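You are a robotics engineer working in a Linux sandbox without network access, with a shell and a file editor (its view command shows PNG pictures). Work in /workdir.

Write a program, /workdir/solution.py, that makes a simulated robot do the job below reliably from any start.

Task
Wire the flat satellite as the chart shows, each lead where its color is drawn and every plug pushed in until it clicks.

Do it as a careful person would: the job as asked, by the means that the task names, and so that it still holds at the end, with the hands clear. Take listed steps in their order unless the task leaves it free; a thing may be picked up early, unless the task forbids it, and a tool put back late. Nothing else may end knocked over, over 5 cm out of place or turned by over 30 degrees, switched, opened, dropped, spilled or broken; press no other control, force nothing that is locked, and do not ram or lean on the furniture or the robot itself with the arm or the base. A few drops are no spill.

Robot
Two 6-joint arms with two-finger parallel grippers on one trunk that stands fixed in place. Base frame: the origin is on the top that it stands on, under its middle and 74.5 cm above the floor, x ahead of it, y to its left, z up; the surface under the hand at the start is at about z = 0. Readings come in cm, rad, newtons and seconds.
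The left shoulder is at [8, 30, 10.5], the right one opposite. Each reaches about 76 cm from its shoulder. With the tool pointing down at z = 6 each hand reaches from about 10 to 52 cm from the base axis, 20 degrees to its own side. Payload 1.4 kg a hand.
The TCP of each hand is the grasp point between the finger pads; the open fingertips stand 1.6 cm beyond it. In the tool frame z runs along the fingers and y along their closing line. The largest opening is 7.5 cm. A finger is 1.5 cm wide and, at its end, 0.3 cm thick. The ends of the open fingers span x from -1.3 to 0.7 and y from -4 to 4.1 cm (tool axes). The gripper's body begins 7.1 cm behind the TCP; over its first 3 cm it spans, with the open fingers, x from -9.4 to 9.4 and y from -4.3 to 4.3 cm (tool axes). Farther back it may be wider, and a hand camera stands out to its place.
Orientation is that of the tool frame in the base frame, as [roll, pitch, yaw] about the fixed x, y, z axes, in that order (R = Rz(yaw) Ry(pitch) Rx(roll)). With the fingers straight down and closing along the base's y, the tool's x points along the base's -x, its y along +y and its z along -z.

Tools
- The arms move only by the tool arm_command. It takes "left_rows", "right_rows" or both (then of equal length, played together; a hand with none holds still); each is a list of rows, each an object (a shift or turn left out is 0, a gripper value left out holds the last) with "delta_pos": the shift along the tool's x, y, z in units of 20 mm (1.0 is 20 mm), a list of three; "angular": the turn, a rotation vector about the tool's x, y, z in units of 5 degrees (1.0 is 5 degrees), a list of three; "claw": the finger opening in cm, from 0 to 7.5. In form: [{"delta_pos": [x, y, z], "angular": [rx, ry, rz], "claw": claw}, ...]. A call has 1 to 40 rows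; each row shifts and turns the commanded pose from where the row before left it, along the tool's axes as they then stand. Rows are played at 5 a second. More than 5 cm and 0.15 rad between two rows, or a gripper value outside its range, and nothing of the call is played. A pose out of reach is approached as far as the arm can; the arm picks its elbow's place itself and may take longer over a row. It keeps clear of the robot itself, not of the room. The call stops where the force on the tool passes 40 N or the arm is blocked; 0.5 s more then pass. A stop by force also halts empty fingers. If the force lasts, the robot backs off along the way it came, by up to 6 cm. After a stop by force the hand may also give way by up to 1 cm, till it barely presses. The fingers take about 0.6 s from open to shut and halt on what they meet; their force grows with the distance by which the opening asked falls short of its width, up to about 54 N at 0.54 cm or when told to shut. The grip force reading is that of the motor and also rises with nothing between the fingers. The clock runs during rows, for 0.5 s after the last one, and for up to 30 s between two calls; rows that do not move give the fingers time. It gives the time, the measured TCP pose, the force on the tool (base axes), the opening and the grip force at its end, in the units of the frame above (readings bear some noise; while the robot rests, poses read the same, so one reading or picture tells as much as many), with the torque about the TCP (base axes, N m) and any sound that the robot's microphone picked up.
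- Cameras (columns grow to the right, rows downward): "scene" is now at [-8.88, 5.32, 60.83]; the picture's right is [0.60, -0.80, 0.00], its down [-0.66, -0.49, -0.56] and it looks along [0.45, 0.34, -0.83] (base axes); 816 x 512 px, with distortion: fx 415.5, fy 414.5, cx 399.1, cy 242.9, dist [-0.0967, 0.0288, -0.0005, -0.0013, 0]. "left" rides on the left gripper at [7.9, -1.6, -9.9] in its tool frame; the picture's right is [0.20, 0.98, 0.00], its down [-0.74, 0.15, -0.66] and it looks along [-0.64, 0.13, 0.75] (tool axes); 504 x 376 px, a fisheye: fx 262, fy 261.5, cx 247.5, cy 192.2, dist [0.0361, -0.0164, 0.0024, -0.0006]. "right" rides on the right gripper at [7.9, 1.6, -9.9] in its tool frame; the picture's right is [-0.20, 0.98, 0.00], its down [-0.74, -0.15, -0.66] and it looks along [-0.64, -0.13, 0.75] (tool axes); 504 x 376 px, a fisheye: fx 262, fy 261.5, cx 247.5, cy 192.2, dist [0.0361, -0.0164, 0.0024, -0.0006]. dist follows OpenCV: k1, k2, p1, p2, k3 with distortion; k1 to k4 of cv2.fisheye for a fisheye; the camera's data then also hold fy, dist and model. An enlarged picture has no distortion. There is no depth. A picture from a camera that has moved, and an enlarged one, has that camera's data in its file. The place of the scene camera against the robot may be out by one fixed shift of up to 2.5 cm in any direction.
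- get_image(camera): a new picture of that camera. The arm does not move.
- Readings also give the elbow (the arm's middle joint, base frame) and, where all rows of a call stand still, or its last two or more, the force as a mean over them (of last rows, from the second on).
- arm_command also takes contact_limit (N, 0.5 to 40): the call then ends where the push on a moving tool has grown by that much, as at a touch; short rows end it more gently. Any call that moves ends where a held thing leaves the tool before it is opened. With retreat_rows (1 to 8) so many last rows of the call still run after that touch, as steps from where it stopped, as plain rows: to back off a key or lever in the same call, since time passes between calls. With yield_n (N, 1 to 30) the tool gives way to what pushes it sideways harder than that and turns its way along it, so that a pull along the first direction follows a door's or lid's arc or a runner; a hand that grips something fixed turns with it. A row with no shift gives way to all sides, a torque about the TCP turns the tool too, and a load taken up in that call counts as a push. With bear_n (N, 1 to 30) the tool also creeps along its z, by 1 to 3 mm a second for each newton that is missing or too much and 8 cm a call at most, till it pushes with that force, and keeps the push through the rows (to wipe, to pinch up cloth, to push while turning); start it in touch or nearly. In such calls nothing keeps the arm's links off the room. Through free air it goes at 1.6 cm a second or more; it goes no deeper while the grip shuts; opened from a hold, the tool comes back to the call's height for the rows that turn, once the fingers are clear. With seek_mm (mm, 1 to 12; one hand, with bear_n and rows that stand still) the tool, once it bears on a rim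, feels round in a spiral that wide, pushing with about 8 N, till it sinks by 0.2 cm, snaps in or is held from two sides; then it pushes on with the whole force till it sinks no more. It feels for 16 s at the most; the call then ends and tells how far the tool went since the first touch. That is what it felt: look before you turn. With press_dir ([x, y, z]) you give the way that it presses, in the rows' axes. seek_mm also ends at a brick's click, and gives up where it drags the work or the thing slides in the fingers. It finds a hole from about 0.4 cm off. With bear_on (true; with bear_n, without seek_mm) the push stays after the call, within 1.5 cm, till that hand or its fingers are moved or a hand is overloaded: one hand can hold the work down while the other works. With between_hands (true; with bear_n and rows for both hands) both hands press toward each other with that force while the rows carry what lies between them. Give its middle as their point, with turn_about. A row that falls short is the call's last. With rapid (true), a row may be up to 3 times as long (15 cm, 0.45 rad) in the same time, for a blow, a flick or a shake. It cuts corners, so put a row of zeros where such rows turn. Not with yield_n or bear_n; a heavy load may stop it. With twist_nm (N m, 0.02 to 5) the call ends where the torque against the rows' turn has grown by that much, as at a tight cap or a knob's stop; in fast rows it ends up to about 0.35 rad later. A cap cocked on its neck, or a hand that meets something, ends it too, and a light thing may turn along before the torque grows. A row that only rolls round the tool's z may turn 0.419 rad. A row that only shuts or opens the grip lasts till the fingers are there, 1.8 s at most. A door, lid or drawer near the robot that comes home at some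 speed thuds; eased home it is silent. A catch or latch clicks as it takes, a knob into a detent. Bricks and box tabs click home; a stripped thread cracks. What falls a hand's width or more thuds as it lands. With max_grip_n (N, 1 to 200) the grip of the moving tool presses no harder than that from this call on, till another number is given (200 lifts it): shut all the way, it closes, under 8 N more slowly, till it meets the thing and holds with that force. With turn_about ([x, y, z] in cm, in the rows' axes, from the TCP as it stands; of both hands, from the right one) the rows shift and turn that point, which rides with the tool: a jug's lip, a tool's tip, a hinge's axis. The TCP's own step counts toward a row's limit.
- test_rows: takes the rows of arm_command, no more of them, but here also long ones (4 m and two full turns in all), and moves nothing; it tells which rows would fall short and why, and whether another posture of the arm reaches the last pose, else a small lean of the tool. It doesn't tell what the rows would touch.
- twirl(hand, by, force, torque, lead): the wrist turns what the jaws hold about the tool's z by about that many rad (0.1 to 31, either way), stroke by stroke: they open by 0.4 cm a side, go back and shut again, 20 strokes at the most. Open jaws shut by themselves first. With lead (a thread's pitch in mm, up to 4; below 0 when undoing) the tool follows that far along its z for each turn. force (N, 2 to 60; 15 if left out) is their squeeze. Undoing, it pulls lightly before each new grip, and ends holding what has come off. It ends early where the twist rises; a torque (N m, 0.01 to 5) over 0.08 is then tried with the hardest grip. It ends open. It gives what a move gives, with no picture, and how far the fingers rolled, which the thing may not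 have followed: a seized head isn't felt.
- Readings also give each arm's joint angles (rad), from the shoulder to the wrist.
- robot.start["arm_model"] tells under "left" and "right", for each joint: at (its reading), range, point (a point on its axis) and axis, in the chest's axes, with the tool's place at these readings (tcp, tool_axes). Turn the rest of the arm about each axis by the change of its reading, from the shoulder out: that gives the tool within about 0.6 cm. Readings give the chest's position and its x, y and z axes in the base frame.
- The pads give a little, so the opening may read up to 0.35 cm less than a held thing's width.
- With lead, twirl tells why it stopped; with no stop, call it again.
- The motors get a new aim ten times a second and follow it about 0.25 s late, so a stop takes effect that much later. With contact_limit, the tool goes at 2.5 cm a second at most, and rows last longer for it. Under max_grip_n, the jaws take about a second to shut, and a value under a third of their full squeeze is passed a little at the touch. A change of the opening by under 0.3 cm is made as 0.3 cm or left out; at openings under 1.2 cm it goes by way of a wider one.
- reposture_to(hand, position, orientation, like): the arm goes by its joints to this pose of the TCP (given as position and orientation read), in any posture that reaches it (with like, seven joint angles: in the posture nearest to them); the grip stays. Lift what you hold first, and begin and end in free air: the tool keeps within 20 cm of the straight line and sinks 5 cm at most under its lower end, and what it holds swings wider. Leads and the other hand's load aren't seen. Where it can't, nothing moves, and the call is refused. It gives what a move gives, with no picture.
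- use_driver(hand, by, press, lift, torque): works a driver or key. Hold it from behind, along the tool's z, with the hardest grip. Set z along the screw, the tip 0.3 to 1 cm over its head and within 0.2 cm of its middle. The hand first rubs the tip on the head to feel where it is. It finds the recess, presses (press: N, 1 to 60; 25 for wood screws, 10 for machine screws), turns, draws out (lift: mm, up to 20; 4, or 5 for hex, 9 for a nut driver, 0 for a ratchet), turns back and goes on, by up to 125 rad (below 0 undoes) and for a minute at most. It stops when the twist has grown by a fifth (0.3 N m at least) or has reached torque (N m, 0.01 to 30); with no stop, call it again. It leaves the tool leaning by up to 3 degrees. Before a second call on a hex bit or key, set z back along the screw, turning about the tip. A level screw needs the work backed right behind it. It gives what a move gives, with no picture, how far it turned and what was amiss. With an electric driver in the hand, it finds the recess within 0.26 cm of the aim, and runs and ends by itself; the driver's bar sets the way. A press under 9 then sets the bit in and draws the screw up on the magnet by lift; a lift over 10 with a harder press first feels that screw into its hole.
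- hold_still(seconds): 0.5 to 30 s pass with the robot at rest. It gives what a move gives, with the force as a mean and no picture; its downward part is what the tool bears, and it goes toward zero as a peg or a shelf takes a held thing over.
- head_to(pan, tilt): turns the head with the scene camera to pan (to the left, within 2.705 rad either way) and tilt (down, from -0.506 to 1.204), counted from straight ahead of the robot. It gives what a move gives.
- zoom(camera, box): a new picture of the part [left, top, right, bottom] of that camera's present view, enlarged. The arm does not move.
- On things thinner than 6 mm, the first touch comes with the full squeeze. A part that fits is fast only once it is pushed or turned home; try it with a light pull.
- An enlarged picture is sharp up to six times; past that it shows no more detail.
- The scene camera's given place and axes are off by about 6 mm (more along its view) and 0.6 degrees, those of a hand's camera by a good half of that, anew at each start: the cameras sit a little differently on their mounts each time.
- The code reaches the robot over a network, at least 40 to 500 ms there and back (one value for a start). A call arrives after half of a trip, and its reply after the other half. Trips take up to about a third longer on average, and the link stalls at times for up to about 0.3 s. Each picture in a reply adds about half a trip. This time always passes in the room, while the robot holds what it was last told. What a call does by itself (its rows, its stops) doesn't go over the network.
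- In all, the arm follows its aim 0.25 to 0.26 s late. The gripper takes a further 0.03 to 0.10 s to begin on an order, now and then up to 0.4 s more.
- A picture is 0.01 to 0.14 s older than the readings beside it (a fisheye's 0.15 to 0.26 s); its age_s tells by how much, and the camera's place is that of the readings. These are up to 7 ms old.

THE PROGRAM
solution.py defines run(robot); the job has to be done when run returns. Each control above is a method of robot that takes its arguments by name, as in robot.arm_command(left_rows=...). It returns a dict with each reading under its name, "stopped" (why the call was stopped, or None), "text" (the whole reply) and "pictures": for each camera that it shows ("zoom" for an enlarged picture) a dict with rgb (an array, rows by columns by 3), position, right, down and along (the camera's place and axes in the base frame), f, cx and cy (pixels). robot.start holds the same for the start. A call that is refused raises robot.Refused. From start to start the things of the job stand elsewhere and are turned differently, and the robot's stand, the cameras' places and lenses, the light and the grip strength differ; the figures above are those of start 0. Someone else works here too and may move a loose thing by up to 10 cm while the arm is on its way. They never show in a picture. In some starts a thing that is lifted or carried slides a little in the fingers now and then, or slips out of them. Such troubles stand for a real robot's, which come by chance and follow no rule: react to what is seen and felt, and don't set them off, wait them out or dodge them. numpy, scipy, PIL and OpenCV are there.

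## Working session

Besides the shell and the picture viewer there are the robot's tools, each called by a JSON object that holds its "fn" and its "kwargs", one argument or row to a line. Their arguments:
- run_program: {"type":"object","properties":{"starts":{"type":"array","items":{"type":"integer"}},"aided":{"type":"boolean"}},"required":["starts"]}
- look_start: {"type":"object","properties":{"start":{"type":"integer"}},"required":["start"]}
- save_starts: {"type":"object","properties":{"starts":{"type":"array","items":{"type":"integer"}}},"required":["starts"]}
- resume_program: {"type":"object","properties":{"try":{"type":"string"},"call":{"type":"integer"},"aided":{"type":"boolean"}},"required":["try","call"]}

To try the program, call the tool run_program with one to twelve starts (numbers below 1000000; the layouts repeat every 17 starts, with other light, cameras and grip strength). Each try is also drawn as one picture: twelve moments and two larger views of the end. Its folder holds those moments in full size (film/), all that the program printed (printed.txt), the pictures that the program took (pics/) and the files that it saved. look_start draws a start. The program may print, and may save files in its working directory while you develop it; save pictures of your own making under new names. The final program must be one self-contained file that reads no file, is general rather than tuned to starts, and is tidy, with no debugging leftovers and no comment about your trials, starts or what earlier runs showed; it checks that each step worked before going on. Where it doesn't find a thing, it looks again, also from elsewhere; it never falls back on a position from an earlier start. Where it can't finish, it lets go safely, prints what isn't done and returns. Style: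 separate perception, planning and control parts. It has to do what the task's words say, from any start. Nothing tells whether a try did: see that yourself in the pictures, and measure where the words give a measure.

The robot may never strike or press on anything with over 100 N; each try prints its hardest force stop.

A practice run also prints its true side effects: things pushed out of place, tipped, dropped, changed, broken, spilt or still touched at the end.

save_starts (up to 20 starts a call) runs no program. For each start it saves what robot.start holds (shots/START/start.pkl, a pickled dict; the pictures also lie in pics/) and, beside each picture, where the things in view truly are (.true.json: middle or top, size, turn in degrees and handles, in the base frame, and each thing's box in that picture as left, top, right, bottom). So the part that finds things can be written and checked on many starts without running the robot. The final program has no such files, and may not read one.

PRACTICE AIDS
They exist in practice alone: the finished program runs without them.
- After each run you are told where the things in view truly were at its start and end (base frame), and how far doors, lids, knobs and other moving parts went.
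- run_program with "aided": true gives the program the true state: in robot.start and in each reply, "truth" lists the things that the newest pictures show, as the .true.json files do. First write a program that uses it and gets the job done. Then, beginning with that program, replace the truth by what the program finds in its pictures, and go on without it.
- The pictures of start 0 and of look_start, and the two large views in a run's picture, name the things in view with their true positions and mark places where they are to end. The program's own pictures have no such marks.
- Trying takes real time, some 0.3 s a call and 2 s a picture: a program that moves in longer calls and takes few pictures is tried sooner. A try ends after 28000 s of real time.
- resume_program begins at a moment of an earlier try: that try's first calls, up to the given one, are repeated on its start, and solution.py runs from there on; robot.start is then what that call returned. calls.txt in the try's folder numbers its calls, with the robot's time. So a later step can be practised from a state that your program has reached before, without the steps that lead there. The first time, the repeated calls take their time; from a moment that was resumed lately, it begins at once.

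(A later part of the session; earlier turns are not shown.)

{"fn": "run_program", "kwargs": {
  "starts": [103,104,107,112,113,102,106,109,111,116,117,105],
  "aided": true
}}

```text
start 103: the program ran to its end; ended at 1205 s after 567 calls; force stops 0; side effects: none; picture: runs/026_start103/film.png
truly, at the start (base frame, cm): red lead middle [23.8, 35.5, 0.6]; red plug middle [14.6, 34.1, 0.8], turned -69.0 degrees; red plug middle [16.1, 30.2, 0.8], turned -69.0 degrees; orange lead middle [44.0, 49.2, 0.3]; orange plug middle [35.5, 54.6, 0.8], turned -110.0 degrees; orange plug middle [34.1, 50.6, 0.8], turned -110.0 degrees; yellow lead middle [36.7, 65.8, 0.3]; yellow plug middle [27.3, 69.4, 0.8], turned -99.0 degrees; yellow plug middle [26.7, 65.2, 0.8], turned -99.0 degrees; blue lead middle [47.1, -11.6, 0.3]; blue plug middle [37.5, -14.6, 0.8], turned -61.0 degrees; blue plug middle [39.6, -18.3, 0.8], turned -61.0 degrees; green lead middle [30.2, -10.0, 0.3]; green plug middle [23.3, -2.6, 0.8], turned -125.0 degrees; green plug middle [20.9, -6.1, 0.8], turned -125.0 degrees
truly, at the end (base frame, cm): red lead middle [42.6, 37.9, 8.3]; red plug middle [33.4, 33.5, 4.9], turned -133.0 degrees; red plug middle [45.0, 35.0, 4.9], turned -96.0 degrees; orange lead middle [41.6, 31.5, 7.7]; orange plug middle [33.4, 24.5, 4.9], turned -140.0 degrees; orange plug middle [45.0, 30.0, 4.9], turned -78.0 degrees; yellow lead middle [47.9, 17.0, 5.6]; yellow plug middle [45.0, 15.3, 4.9], turned -132.0 degrees; yellow plug middle [45.0, 25.0, 4.9], turned -84.0 degrees; blue lead middle [39.9, 11.0, 6.7]; blue plug middle [45.0, 9.7, 4.9], turned -124.0 degrees; blue plug middle [33.4, 19.5, 4.9], turned -72.0 degrees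; green lead middle [38.2, 10.3, 11.1]; green plug middle [33.4, 6.0, 4.9], turned -104.0 degrees; green plug middle [33.3, 14.5, 4.9], turned -51.0 degrees
With the blue lead: the plug does not turn upright in this grip.
With the orange lead: the plug does not turn upright in this grip.
With the red lead: the plug does not turn upright in this grip.
All leads are plugged in.
END seated 10 real 2814

start 104: the program ran to its end; ended at 923 s after 535 calls; force stops 1, the hardest at 40 N; side effects: none; picture: runs/026_start104/film.png
truly, at the start (base frame, cm): red lead middle [26.0, 38.9, 0.5]; red plug middle [16.9, 35.3, 0.8], turned -64.0 degrees; red plug middle [18.8, 31.5, 0.8], turned -64.0 degrees; orange lead middle [28.3, 42.7, 0.6]; orange plug middle [20.8, 49.3, 0.8], turned -123.0 degrees; orange plug middle [18.5, 45.8, 0.8], turned -123.0 degrees; yellow lead middle [48.4, 75.8, 0.3]; yellow plug middle [39.4, 71.2, 0.8], turned -51.0 degrees; yellow plug middle [42.0, 68.0, 0.8], turned -51.0 degrees; blue lead middle [24.9, -16.5, 0.3]; blue plug middle [16.6, -10.8, 0.8], turned -113.0 degrees; blue plug middle [15.0, -14.6, 0.8], turned -113.0 degrees; green lead middle [29.4, -0.1, 0.5]; green plug middle [21.1, 6.2, 0.8], turned -109.0 degrees; green plug middle [19.8, 2.2, 0.8], turned -109.0 degrees; heater collar middle [35.5, 103.0, 1.4], turned -90.0 degrees
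truly, at the end (base frame, cm): red lead middle [40.4, 37.4, 4.9]; red plug middle [33.4, 33.5, 4.9], turned 145.0 degrees; red plug middle [45.0, 35.0, 4.9], turned -102.0 degrees; orange lead middle [41.3, 23.9, 11.6]; orange plug middle [33.4, 24.5, 4.9], turned -127.0 degrees; orange plug middle [45.0, 30.0, 4.9], turned -101.0 degrees; yellow lead middle [49.1, 18.3, 5.9]; yellow plug middle [45.0, 15.3, 4.9], turned 178.0 degrees; yellow plug middle [45.0, 25.0, 4.9], turned -82.0 degrees; blue lead middle [41.6, 17.1, 7.1]; blue plug middle [44.9, 9.7, 4.9], turned -85.0 degrees; blue plug middle [33.4, 19.5, 4.9], turned 62.0 degrees; green lead middle [38.2, 9.7, 7.7]; green plug middle [33.4, 14.5, 4.9], turned -157.0 degrees; green plug middle [33.4, 6.0, 4.9], turned -104.0 degrees
All leads are plugged in.
END seated 10 real 2329

start 107: the program ran to its end; ended at 1130 s after 569 calls; force stops 0; side effects: none; picture: runs/026_start107/film.png
truly, at the start (base frame, cm): red lead middle [23.2, 36.9, 0.7]; red plug middle [17.6, 37.4, 0.8], turned -130.0 degrees; red plug middle [14.9, 34.2, 0.8], turned -130.0 degrees; orange lead middle [44.3, 54.7, 0.3]; orange plug middle [34.2, 54.8, 0.8], turned -78.0 degrees; orange plug middle [35.1, 50.7, 0.8], turned -78.0 degrees; yellow lead middle [35.8, 72.9, 0.3]; yellow plug middle [26.5, 68.8, 0.8], turned -54.0 degrees; yellow plug middle [29.0, 65.4, 0.8], turned -54.0 degrees; blue lead middle [45.5, -18.0, 0.3]; blue plug middle [36.0, -14.6, 0.8], turned -97.0 degrees; blue plug middle [35.5, -18.8, 0.8], turned -97.0 degrees; green lead middle [35.1, -10.1, 0.3]; green plug middle [27.2, -4.0, 0.8], turned -120.0 degrees; green plug middle [25.1, -7.6, 0.8], turned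 -120.0 degrees
truly, at the end (base frame, cm): red lead middle [41.7, 37.9, 8.9]; red plug middle [45.0, 35.0, 4.9], turned -82.0 degrees; red plug middle [33.4, 33.5, 4.9], turned -95.0 degrees; orange lead middle [40.7, 24.9, 12.3]; orange plug middle [45.0, 30.0, 4.9], turned -78.0 degrees; orange plug middle [33.4, 24.5, 4.9], turned 9.0 degrees; yellow lead middle [49.6, 18.8, 7.4]; yellow plug middle [45.0, 25.0, 4.9], turned -83.0 degrees; yellow plug middle [44.9, 15.3, 4.9], turned 66.0 degrees; blue lead middle [40.3, 15.1, 12.3]; blue plug middle [33.3, 19.5, 4.9], turned 171.0 degrees; blue plug middle [45.0, 9.7, 4.9], turned -80.0 degrees; green lead middle [38.5, 9.8, 10.6]; green plug middle [33.4, 6.0, 4.9], turned -126.0 degrees; green plug middle [33.4, 14.5, 4.9], turned -41.0 degrees
With the yellow lead: the plug does not turn upright in this grip.
With the blue lead: the plug does not turn upright in this grip.
With the red lead: the plug does not turn upright in this grip.
All leads are plugged in.
END seated 10 real 2663

start 112: the program ran to its end; ended at 1297 s after 695 calls; force stops 0; side effects: none; picture: runs/026_start112/film.png
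truly, at the start (base frame, cm): red lead middle [24.6, 39.5, 0.3]; orange lead middle [26.0, 54.5, 0.3]; orange plug middle [15.9, 55.3, 0.8], turned -83.0 degrees; orange plug middle [16.5, 51.1, 0.8], turned -83.0 degrees; yellow lead middle [40.9, 67.2, 0.3]; yellow plug middle [31.6, 71.1, 0.8], turned -100.0 degrees; yellow plug middle [30.8, 67.0, 0.8], turned -100.0 degrees; blue lead middle [48.2, -21.1, 0.3]; blue plug middle [40.5, -14.6, 0.8], turned -118.0 degrees; blue plug middle [38.5, -18.3, 0.8], turned -118.0 degrees; green lead middle [31.7, -7.2, 0.3]; green plug middle [24.0, -0.7, 0.8], turned -118.0 degrees; green plug middle [22.0, -4.4, 0.8], turned -118.0 degrees; wiring chart middle [61.5, 19.7, 13.3], turned -94.0 degrees
truly, at the end (base frame, cm): red lead middle [39.8, 39.1, 9.4]; red plug middle [33.4, 33.5, 4.9], turned -136.0 degrees; red plug middle [45.0, 35.0, 4.9], turned -102.0 degrees; orange lead middle [41.1, 31.3, 6.6]; orange plug middle [33.4, 24.5, 4.9], turned -155.0 degrees; orange plug middle [45.0, 30.0, 4.9], turned -83.0 degrees; yellow lead middle [48.3, 17.3, 5.3]; yellow plug middle [45.0, 15.3, 4.9], turned -137.0 degrees; yellow plug middle [45.0, 25.0, 4.9], turned -82.0 degrees; blue lead middle [41.0, 11.2, 6.6]; blue plug middle [45.0, 9.7, 4.9], turned -84.0 degrees; blue plug middle [33.4, 19.5, 4.9], turned -49.0 degrees; green lead middle [38.4, 9.9, 10.7]; green plug middle [33.4, 6.0, 4.9], turned -104.0 degrees; green plug middle [33.4, 14.5, 4.9], turned -79.0 degrees
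With the orange lead: the plug does not turn upright in this grip.
With the red lead: the plug does not turn upright in this grip.
All leads are plugged in.
END seated 10 real 3014

start 113: the program ran to its end; ended at 964 s after 558 calls; force stops 0; side effects: none; picture: runs/026_start113/film.png
truly, at the start (base frame, cm): red lead middle [25.5, 38.9, 0.7]; red plug middle [17.5, 40.2, 0.8], turned -116.0 degrees; red plug middle [15.6, 36.4, 0.8], turned -116.0 degrees; orange lead middle [44.9, 52.1, 0.3]; orange plug middle [37.1, 58.6, 0.8], turned -118.0 degrees; orange plug middle [35.2, 54.9, 0.8], turned -118.0 degrees; yellow lead middle [33.7, 61.7, 0.3]; yellow plug middle [24.9, 64.5, 0.8], turned -112.0 degrees; yellow plug middle [23.4, 60.6, 0.8], turned -112.0 degrees; blue lead middle [19.9, -16.4, 0.3]; blue plug middle [12.0, -10.1, 0.8], turned -117.0 degrees; blue plug middle [10.1, -13.8, 0.8], turned -117.0 degrees; green lead middle [28.5, -3.0, 0.3]; green plug middle [18.3, -4.6, 0.8], turned -63.0 degrees; green plug middle [20.2, -8.4, 0.8], turned -63.0 degrees; heater collar middle [30.5, 103.0, 1.4], turned -90.0 degrees
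truly, at the end (base frame, cm): red lead middle [33.7, 39.5, 8.8]; red plug middle [28.4, 33.5, 4.9], turned -84.0 degrees; red plug middle [40.0, 35.0, 4.9], turned -86.0 degrees; orange lead middle [36.2, 31.5, 6.6]; orange plug middle [28.4, 24.5, 4.9], turned -160.0 degrees; orange plug middle [40.0, 30.0, 4.9], turned -78.0 degrees; yellow lead middle [44.7, 19.1, 7.5]; yellow plug middle [40.0, 15.3, 4.9], turned 175.0 degrees; yellow plug middle [40.0, 25.0, 4.9], turned -83.0 degrees; blue lead middle [36.5, 11.7, 6.6]; blue plug middle [40.0, 9.7, 4.9], turned -106.0 degrees; blue plug middle [28.4, 19.5, 4.9], turned -40.0 degrees; green lead middle [33.0, 11.3, 7.0]; green plug middle [28.4, 14.5, 4.9], turned -112.0 degrees; green plug middle [28.4, 6.0, 4.9], turned -132.0 degrees
With the blue lead: the blue plug is not where it was seen.
With the blue lead: no blue plug was found where it can be taken.
All leads are plugged in.
END seated 10 real 2437

start 102: the program ran to its end; ended at 806 s after 492 calls; force stops 0; side effects: none; picture: runs/026_start102/film.png
truly, at the start (base frame, cm): red lead middle [23.2, 46.8, 0.5]; red plug middle [13.0, 46.2, 0.7], turned -74.0 degrees; orange lead middle [25.8, 48.6, 0.4]; orange plug middle [17.7, 55.0, 0.8], turned -115.0 degrees; orange plug middle [16.3, 51.0, 0.8], turned -119.0 degrees; yellow lead middle [16.1, 63.6, 0.3]; yellow plug middle [6.8, 59.7, 0.8], turned -55.0 degrees; yellow plug middle [9.2, 56.2, 0.8], turned -55.0 degrees; blue lead middle [34.5, -13.8, 0.3]; blue plug middle [24.5, -12.9, 0.8], turned -83.0 degrees; blue plug middle [24.9, -17.0, 0.8], turned -83.0 degrees; green lead middle [24.6, -6.9, 0.3]; green plug middle [14.4, -6.7, 0.8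], turned -79.0 degrees; green plug middle [15.2, -10.8, 0.8], turned -79.0 degrees; wiring chart middle [50.8, 19.3, 13.3], turned -91.0 degrees
truly, at the end (base frame, cm): red lead middle [30.3, 36.1, 5.0]; red plug middle [35.0, 35.0, 4.9], turned -73.0 degrees; red plug middle [23.4, 33.5, 4.9], turned -45.0 degrees; orange lead middle [31.8, 31.0, 6.5]; orange plug middle [23.4, 24.6, 4.9], turned -179.0 degrees; orange plug middle [35.0, 30.0, 4.9], turned -99.0 degrees; yellow lead middle [40.5, 20.5, 9.1]; yellow plug middle [35.0, 15.3, 4.9], turned -137.0 degrees; yellow plug middle [35.0, 25.0, 4.9], turned -83.0 degrees; blue lead middle [28.2, 10.4, 7.8]; blue plug middle [35.0, 9.7, 4.9], turned -151.0 degrees; blue plug middle [23.4, 19.6, 4.9], turned -40.0 degrees; green lead middle [28.8, 10.1, 10.0]; green plug middle [23.4, 6.0, 4.9], turned -113.0 degrees; green plug middle [23.4, 14.5, 4.9], turned -24.0 degrees
With the blue lead: the plug does not turn upright in this grip.
All leads are plugged in.
END seated 10 real 1922

start 106: the program ran to its end; ended at 1107 s after 681 calls; force stops 0; side effects: none; picture: runs/026_start106/film.png
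truly, at the start (base frame, cm): red lead middle [31.8, 51.3, 0.3]; red plug middle [21.9, 49.1, 0.8], turned -64.0 degrees; red plug middle [23.9, 44.7, 0.8], turned -62.0 degrees; orange lead middle [21.4, 48.0, 0.3]; orange plug middle [11.3, 47.2, 0.8], turned -73.0 degrees; orange plug middle [12.5, 43.1, 0.8], turned -73.0 degrees; yellow lead middle [17.3, 65.6, 0.3]; yellow plug middle [7.6, 68.6, 0.8], turned -95.0 degrees; yellow plug middle [7.2, 64.5, 0.8], turned -95.0 degrees; blue lead middle [13.9, -9.7, 0.3]; blue plug middle [3.8, -9.7, 0.8], turned -78.0 degrees; blue plug middle [4.7, -13.8, 0.8], turned -78.0 degrees; green lead middle [24.9, -7.5, 0.4]; green plug middle [15.2, -4.5, 0.8], turned -95.0 degrees; green plug middle [14.8, -8.7, 0.8], turned -95.0 degrees; wiring chart middle [46.3, 23.6, 13.3], turned -85.0 degrees
truly, at the end (base frame, cm): red lead middle [25.3, 30.2, 11.9]; red plug middle [18.4, 33.4, 4.9], turned 171.0 degrees; red plug middle [30.0, 35.0, 4.9], turned -91.0 degrees; orange lead middle [23.6, 28.8, 6.1]; orange plug middle [18.4, 24.5, 4.9], turned 110.0 degrees; orange plug middle [30.0, 30.0, 4.9], turned -64.0 degrees; yellow lead middle [32.5, 16.7, 5.7]; yellow plug middle [30.0, 15.3, 4.9], turned -141.0 degrees; yellow plug middle [30.0, 25.0, 4.9], turned -83.0 degrees; blue lead middle [24.1, 11.0, 8.2]; blue plug middle [30.0, 9.7, 4.9], turned -117.0 degrees; blue plug middle [18.4, 19.5, 4.9], turned -21.0 degrees; green lead middle [24.0, 9.3, 9.8]; green plug middle [18.4, 6.0, 4.9], turned -124.0 degrees; green plug middle [18.5, 14.5, 4.9], turned -61.0 degrees
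With the blue lead: the left arm stopped in row 14 (left hand): the arm was blocked (arm near the robot's body
With the blue lead: the plug does not turn upright in this grip.
With the orange lead: the plug does not turn upright in this grip.
With the green lead: the left arm fell short.
All leads are plugged in.
END seated 10 real 2803

start 109: the program ran to its end; ended at 812 s after 473 calls; force stops 0; side effects: none; picture: runs/026_start109/film.png
truly, at the start (base frame, cm): red lead middle [34.4, 48.2, 0.3]; red plug middle [24.3, 47.3, 0.8], turned -72.0 degrees; red plug middle [25.6, 43.4, 0.8], turned -73.0 degrees; orange lead middle [19.8, 48.0, 0.3]; orange plug middle [10.8, 52.7, 0.8], turned -105.0 degrees; orange plug middle [9.7, 48.7, 0.8], turned -105.0 degrees; yellow lead middle [15.7, 64.3, 0.3]; yellow plug middle [5.6, 62.9, 0.8], turned -70.0 degrees; yellow plug middle [7.1, 59.0, 0.8], turned -70.0 degrees; blue lead middle [21.0, -6.0, 0.3]; blue plug middle [11.0, -4.6, 0.8], turned -86.0 degrees; blue plug middle [11.3, -8.8, 0.8], turned -86.0 degrees; green lead middle [15.5, 3.4, 0.5]; green plug middle [7.2, 8.9, 0.8], turned -80.0 degrees; green plug middle [7.9, 4.8, 0.8], turned -80.0 degrees; wiring chart middle [52.6, 19.9, 13.3], turned -88.0 degrees
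truly, at the end (base frame, cm): red lead middle [31.2, 38.2, 8.2]; red plug middle [23.4, 33.5, 4.9], turned -176.0 degrees; red plug middle [35.0, 35.0, 4.9], turned -96.0 degrees; orange lead middle [31.2, 31.6, 6.6]; orange plug middle [23.4, 24.5, 4.9], turned -112.0 degrees; orange plug middle [35.0, 30.0, 4.9], turned -83.0 degrees; yellow lead middle [37.9, 18.5, 5.4]; yellow plug middle [35.0, 15.3, 4.9], turned 127.0 degrees; yellow plug middle [35.0, 25.0, 4.9], turned -105.0 degrees; blue lead middle [31.8, 15.9, 12.4]; blue plug middle [35.0, 9.7, 4.9], turned -111.0 degrees; blue plug middle [23.4, 19.5, 4.9], turned -50.0 degrees; green lead middle [28.2, 11.4, 10.3]; green plug middle [23.4, 6.0, 4.9], turned -139.0 degrees; green plug middle [23.4, 14.5, 4.9], turned -96.0 degrees
All leads are plugged in.
END seated 10 real 2039

start 111: the program ran to its end; ended at 1193 s after 720 calls; force stops 0; side effects: none; picture: runs/026_start111/film.png
truly, at the start (base frame, cm): red lead middle [32.6, 49.6, 0.5]; red plug middle [22.5, 48.8, 0.8], turned -74.0 degrees; red plug middle [23.7, 44.7, 0.7], turned -73.0 degrees; orange lead middle [23.8, 50.0, 0.3]; orange plug middle [13.7, 51.3, 0.8], turned -85.0 degrees; orange plug middle [14.1, 47.1, 0.8], turned -85.0 degrees; yellow lead middle [23.3, 59.6, 0.3]; yellow plug middle [13.2, 59.7, 0.8], turned -79.0 degrees; yellow plug middle [14.1, 55.6, 0.8], turned -79.0 degrees; blue lead middle [31.6, -23.0, 0.3]; blue plug middle [23.1, -17.5, 0.8], turned -111.0 degrees; blue plug middle [21.6, -21.4, 0.8], turned -111.0 degrees; green lead middle [19.4, -0.6, 0.3]; green plug middle [9.1, -0.1, 0.8], turned -55.0 degrees; green plug middle [11.5, -3.5, 0.8], turned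 -55.0 degrees; wiring chart middle [50.5, 20.2, 13.3], turned -90.0 degrees
truly, at the end (base frame, cm): red lead middle [32.5, 35.3, 8.9]; red plug middle [23.3, 33.5, 4.9], turned 63.0 degrees; red plug middle [35.0, 35.0, 4.9], turned 28.0 degrees; orange lead middle [31.0, 30.2, 8.0]; orange plug middle [23.4, 24.5, 4.9], turned 134.0 degrees; orange plug middle [35.0, 30.0, 4.9], turned -83.0 degrees; yellow lead middle [40.1, 19.0, 9.0]; yellow plug middle [35.0, 15.3, 4.9], turned 178.0 degrees; yellow plug middle [35.0, 25.0, 4.9], turned -83.0 degrees; blue lead middle [31.9, 16.7, 11.7]; blue plug middle [35.0, 9.7, 4.9], turned -88.0 degrees; blue plug middle [23.3, 19.5, 4.9], turned -36.0 degrees; green lead middle [28.3, 8.4, 8.5]; green plug middle [23.4, 14.5, 4.9], turned -111.0 degrees; green plug middle [23.4, 6.0, 4.9], turned -135.0 degrees
With the green lead: the plug does not turn upright in this grip.
With the red lead: the lids are not plain to see.
With the red lead: the lids are not plain to see.
With the red lead: the lids are not plain to see.
With the red lead: the lids are not plain to see.
With the red lead: the plug does not turn upright in this grip.
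With the red lead: the red plug is not where it was seen.
All leads are plugged in.
END seated 10 real 2934

start 116: the program ran to its end; ended at 910 s after 509 calls; force stops 0; side effects: none; picture: runs/026_start116/film.png
truly, at the start (base frame, cm): red lead middle [36.2, 45.8, 0.3]; red plug middle [26.3, 47.2, 0.8], turned -86.0 degrees; red plug middle [26.6, 43.0, 0.8], turned -86.0 degrees; orange lead middle [20.0, 44.7, 0.4]; orange plug middle [13.6, 43.7, 0.8], turned -113.0 degrees; orange plug middle [12.0, 39.8, 0.8], turned -113.0 degrees; yellow lead middle [18.4, 51.9, 0.3]; yellow plug middle [8.3, 52.5, 0.8], turned -81.0 degrees; yellow plug middle [9.0, 48.4, 0.8], turned -81.0 degrees; blue lead middle [33.4, -24.0, 0.3]; blue plug middle [24.8, -18.8, 0.8], turned -110.0 degrees; blue plug middle [23.4, -22.7, 0.8], turned -110.0 degrees; green lead middle [18.6, -1.4, 0.5]; green plug middle [11.1, 5.6, 0.8], turned -118.0 degrees; green plug middle [9.1, 1.9, 0.8], turned -118.0 degrees; heater collar middle [25.5, 103.0, 1.4], turned -90.0 degrees
truly, at the end (base frame, cm): red lead middle [30.0, 33.2, 13.4]; red plug middle [23.4, 33.5, 4.9], turned -180.0 degrees; red plug middle [35.0, 35.0, 4.9], turned -80.0 degrees; orange lead middle [29.1, 28.6, 6.6]; orange plug middle [35.0, 30.0, 4.9], turned -74.0 degrees; orange plug middle [23.4, 24.5, 4.9], turned -51.0 degrees; yellow lead middle [38.6, 17.7, 5.2]; yellow plug middle [35.0, 15.3, 4.9], turned 177.0 degrees; yellow plug middle [35.0, 25.0, 4.9], turned -82.0 degrees; blue lead middle [29.5, 10.6, 7.5]; blue plug middle [35.0, 9.7, 4.9], turned -89.0 degrees; blue plug middle [23.3, 19.5, 4.9], turned -41.0 degrees; green lead middle [26.5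, 10.3, 13.1]; green plug middle [23.4, 6.0, 4.9], turned -136.0 degrees; green plug middle [23.4, 14.5, 4.9], turned -71.0 degrees
With the orange lead: the left arm fell short.
With the orange lead: the plug does not turn upright in this grip.
All leads are plugged in.
END seated 10 real 2299

start 117: the program ran to its end; ended at 1408 s after 701 calls; force stops 0; side effects: none; picture: runs/026_start117/film.png
truly, at the start (base frame, cm): red lead middle [30.2, 36.9, 2.8]; red plug middle [21.2, 39.9, 0.7], turned -93.0 degrees; red plug middle [20.9, 35.6, 0.8], turned -93.0 degrees; orange lead middle [42.9, 47.5, 0.3]; orange plug middle [36.6, 55.5, 0.8], turned -129.0 degrees; orange plug middle [33.9, 52.2, 0.8], turned -129.0 degrees; yellow lead middle [41.5, 62.8, 0.3]; yellow plug middle [31.4, 62.2, 0.8], turned -98.0 degrees; blue lead middle [25.1, -14.0, 0.3]; blue plug middle [16.4, -9.0, 0.8], turned -108.0 degrees; blue plug middle [15.1, -12.9, 0.8], turned -108.0 degrees; green lead middle [30.8, -3.8, 0.3]; green plug middle [22.0, 1.1, 0.8], turned -107.0 degrees; green plug middle [20.7, -2.9, 0.8], turned -107.0 degrees
truly, at the end (base frame, cm): red lead middle [42.6, 36.3, 5.7]; red plug middle [33.4, 33.5, 4.9], turned -96.0 degrees; red plug middle [45.0, 35.0, 4.9], turned -105.0 degrees; orange lead middle [39.9, 28.3, 6.1]; orange plug middle [45.0, 30.0, 4.9], turned 74.0 degrees; orange plug middle [33.4, 24.5, 4.9], turned -1.0 degrees; yellow lead middle [48.3, 17.5, 5.3]; yellow plug middle [45.0, 15.3, 4.9], turned -137.0 degrees; yellow plug middle [45.0, 25.0, 4.9], turned -83.0 degrees; blue lead middle [40.1, 10.9, 6.6]; blue plug middle [45.0, 9.7, 4.9], turned -84.0 degrees; blue plug middle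 [33.3, 19.5, 4.9], turned -51.0 degrees; green lead middle [38.5, 10.0, 8.6]; green plug middle [33.4, 14.5, 4.9], turned -177.0 degrees; green plug middle [33.4, 6.0, 4.9], turned -127.0 degrees
With the yellow lead: the plug does not turn upright in this grip.
With the blue lead: the plug does not turn upright in this grip.
With the red lead: the red plug is not where it was seen.
With the red lead: the red plug is not where it was seen.
With the orange lead: the plug does not turn upright in this grip.
All leads are plugged in.
END seated 10 real 3216

start 105: the program ran to its end; ended at 791 s after 478 calls; force stops 0; side effects: none; picture: runs/026_start105/film.png
truly, at the start (base frame, cm): red lead middle [34.3, 41.9, 0.3]; red plug middle [25.8, 46.3, 0.8], turned -115.0 degrees; red plug middle [24.0, 42.5, 0.8], turned -115.0 degrees; orange lead middle [45.6, 52.4, 0.3]; orange plug middle [35.7, 54.8, 0.8], turned -92.0 degrees; orange plug middle [35.6, 50.6, 0.8], turned -92.0 degrees; yellow lead middle [37.0, 68.8, 0.3]; yellow plug middle [27.2, 66.1, 0.8], turned -63.0 degrees; yellow plug middle [29.1, 62.4, 0.8], turned -63.0 degrees; blue lead middle [28.9, -8.0, 0.3]; blue plug middle [19.6, -11.9, 0.8], turned -56.0 degrees; blue plug middle [22.0, -15.3, 0.8], turned -56.0 degrees; green lead middle [45.4, -6.8, 0.3]; green plug middle [36.4, -6.1, 0.8], turned -90.0 degrees; green plug middle [36.4, -10.3, 0.8], turned -89.0 degrees; heater collar middle [35.5, 103.0, 1.4], turned -90.0 degrees
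truly, at the end (base frame, cm): red lead middle [40.6, 39.3, 6.8]; red plug middle [33.5, 33.5, 4.9], turned -92.0 degrees; red plug middle [45.0, 35.0, 4.9], turned -79.0 degrees; orange lead middle [41.8, 31.0, 6.5]; orange plug middle [33.4, 24.5, 4.9], turned -166.0 degrees; orange plug middle [45.0, 30.0, 4.9], turned -106.0 degrees; yellow lead middle [48.1, 17.0, 5.6]; yellow plug middle [45.1, 15.3, 4.9], turned -112.0 degrees; yellow plug middle [45.0, 25.0, 4.9], turned -83.0 degrees; blue lead middle [40.9, 12.1, 6.5]; blue plug middle [33.4, 19.5, 4.9], turned 152.0 degrees; blue plug middle [45.0, 9.7, 4.9], turned -84.0 degrees; green lead middle [37.4, 11.3, 10.5]; green plug middle [33.4, 6.0, 4.9], turned -105.0 degrees; green plug middle [33.4, 14.5, 4.9], turned -67.0 degrees
With the blue lead: the plug does not turn upright in this grip.
All leads are plugged in.
END seated 10 real 1949
```

```bash
cd /workdir && ls && wc -l src/*.py && cat build.py && python3 build.py final && wc solution.py && python3 -m pyflakes solution.py 2>&1 | head
```

```text
build.py
dev
ed.py
exp_probe.py
exp_stiff.py
mont.py
pics
pm.py
runs
shots
solution.py
src
src_016
src_017
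src_021
src_022
src_025
start0
v
   177 src/a_geometry.py
   523 src/b_perception.py
   354 src/c_planning.py
   181 src/d_control.py
   589 src/e_job.py
   108 src/z_debug.py
  1932 total
import glob,sys,re
src=''.join(open(f).read() for f in sorted(glob.glob('/workdir/src/[a-y]_*.py')))
if sys.argv[1:]==['final']:
    src=''.join(l for l in src.splitlines(True) if not l.lstrip().startswith('note('))
else:
    dbg=open('/workdir/src/z_debug.py').read()
    for a in sys.argv[1:]:
        k,v=a.split('=',1)
        if k=='RESUME':
            r,c=v.split(':'); v=repr(glob.glob(f'/workdir/runs/{r}*')[0]+f'/ck{c}.pkl')
        dbg=dbg.replace(f'{k} = None',f'{k} = {v}',1)
    src+=dbg
compile(src,'solution.py','exec'); open('/workdir/solution.py','w').write(src)
 1793 11223 91988 solution.py
python3.13: No module named pyflakes
```

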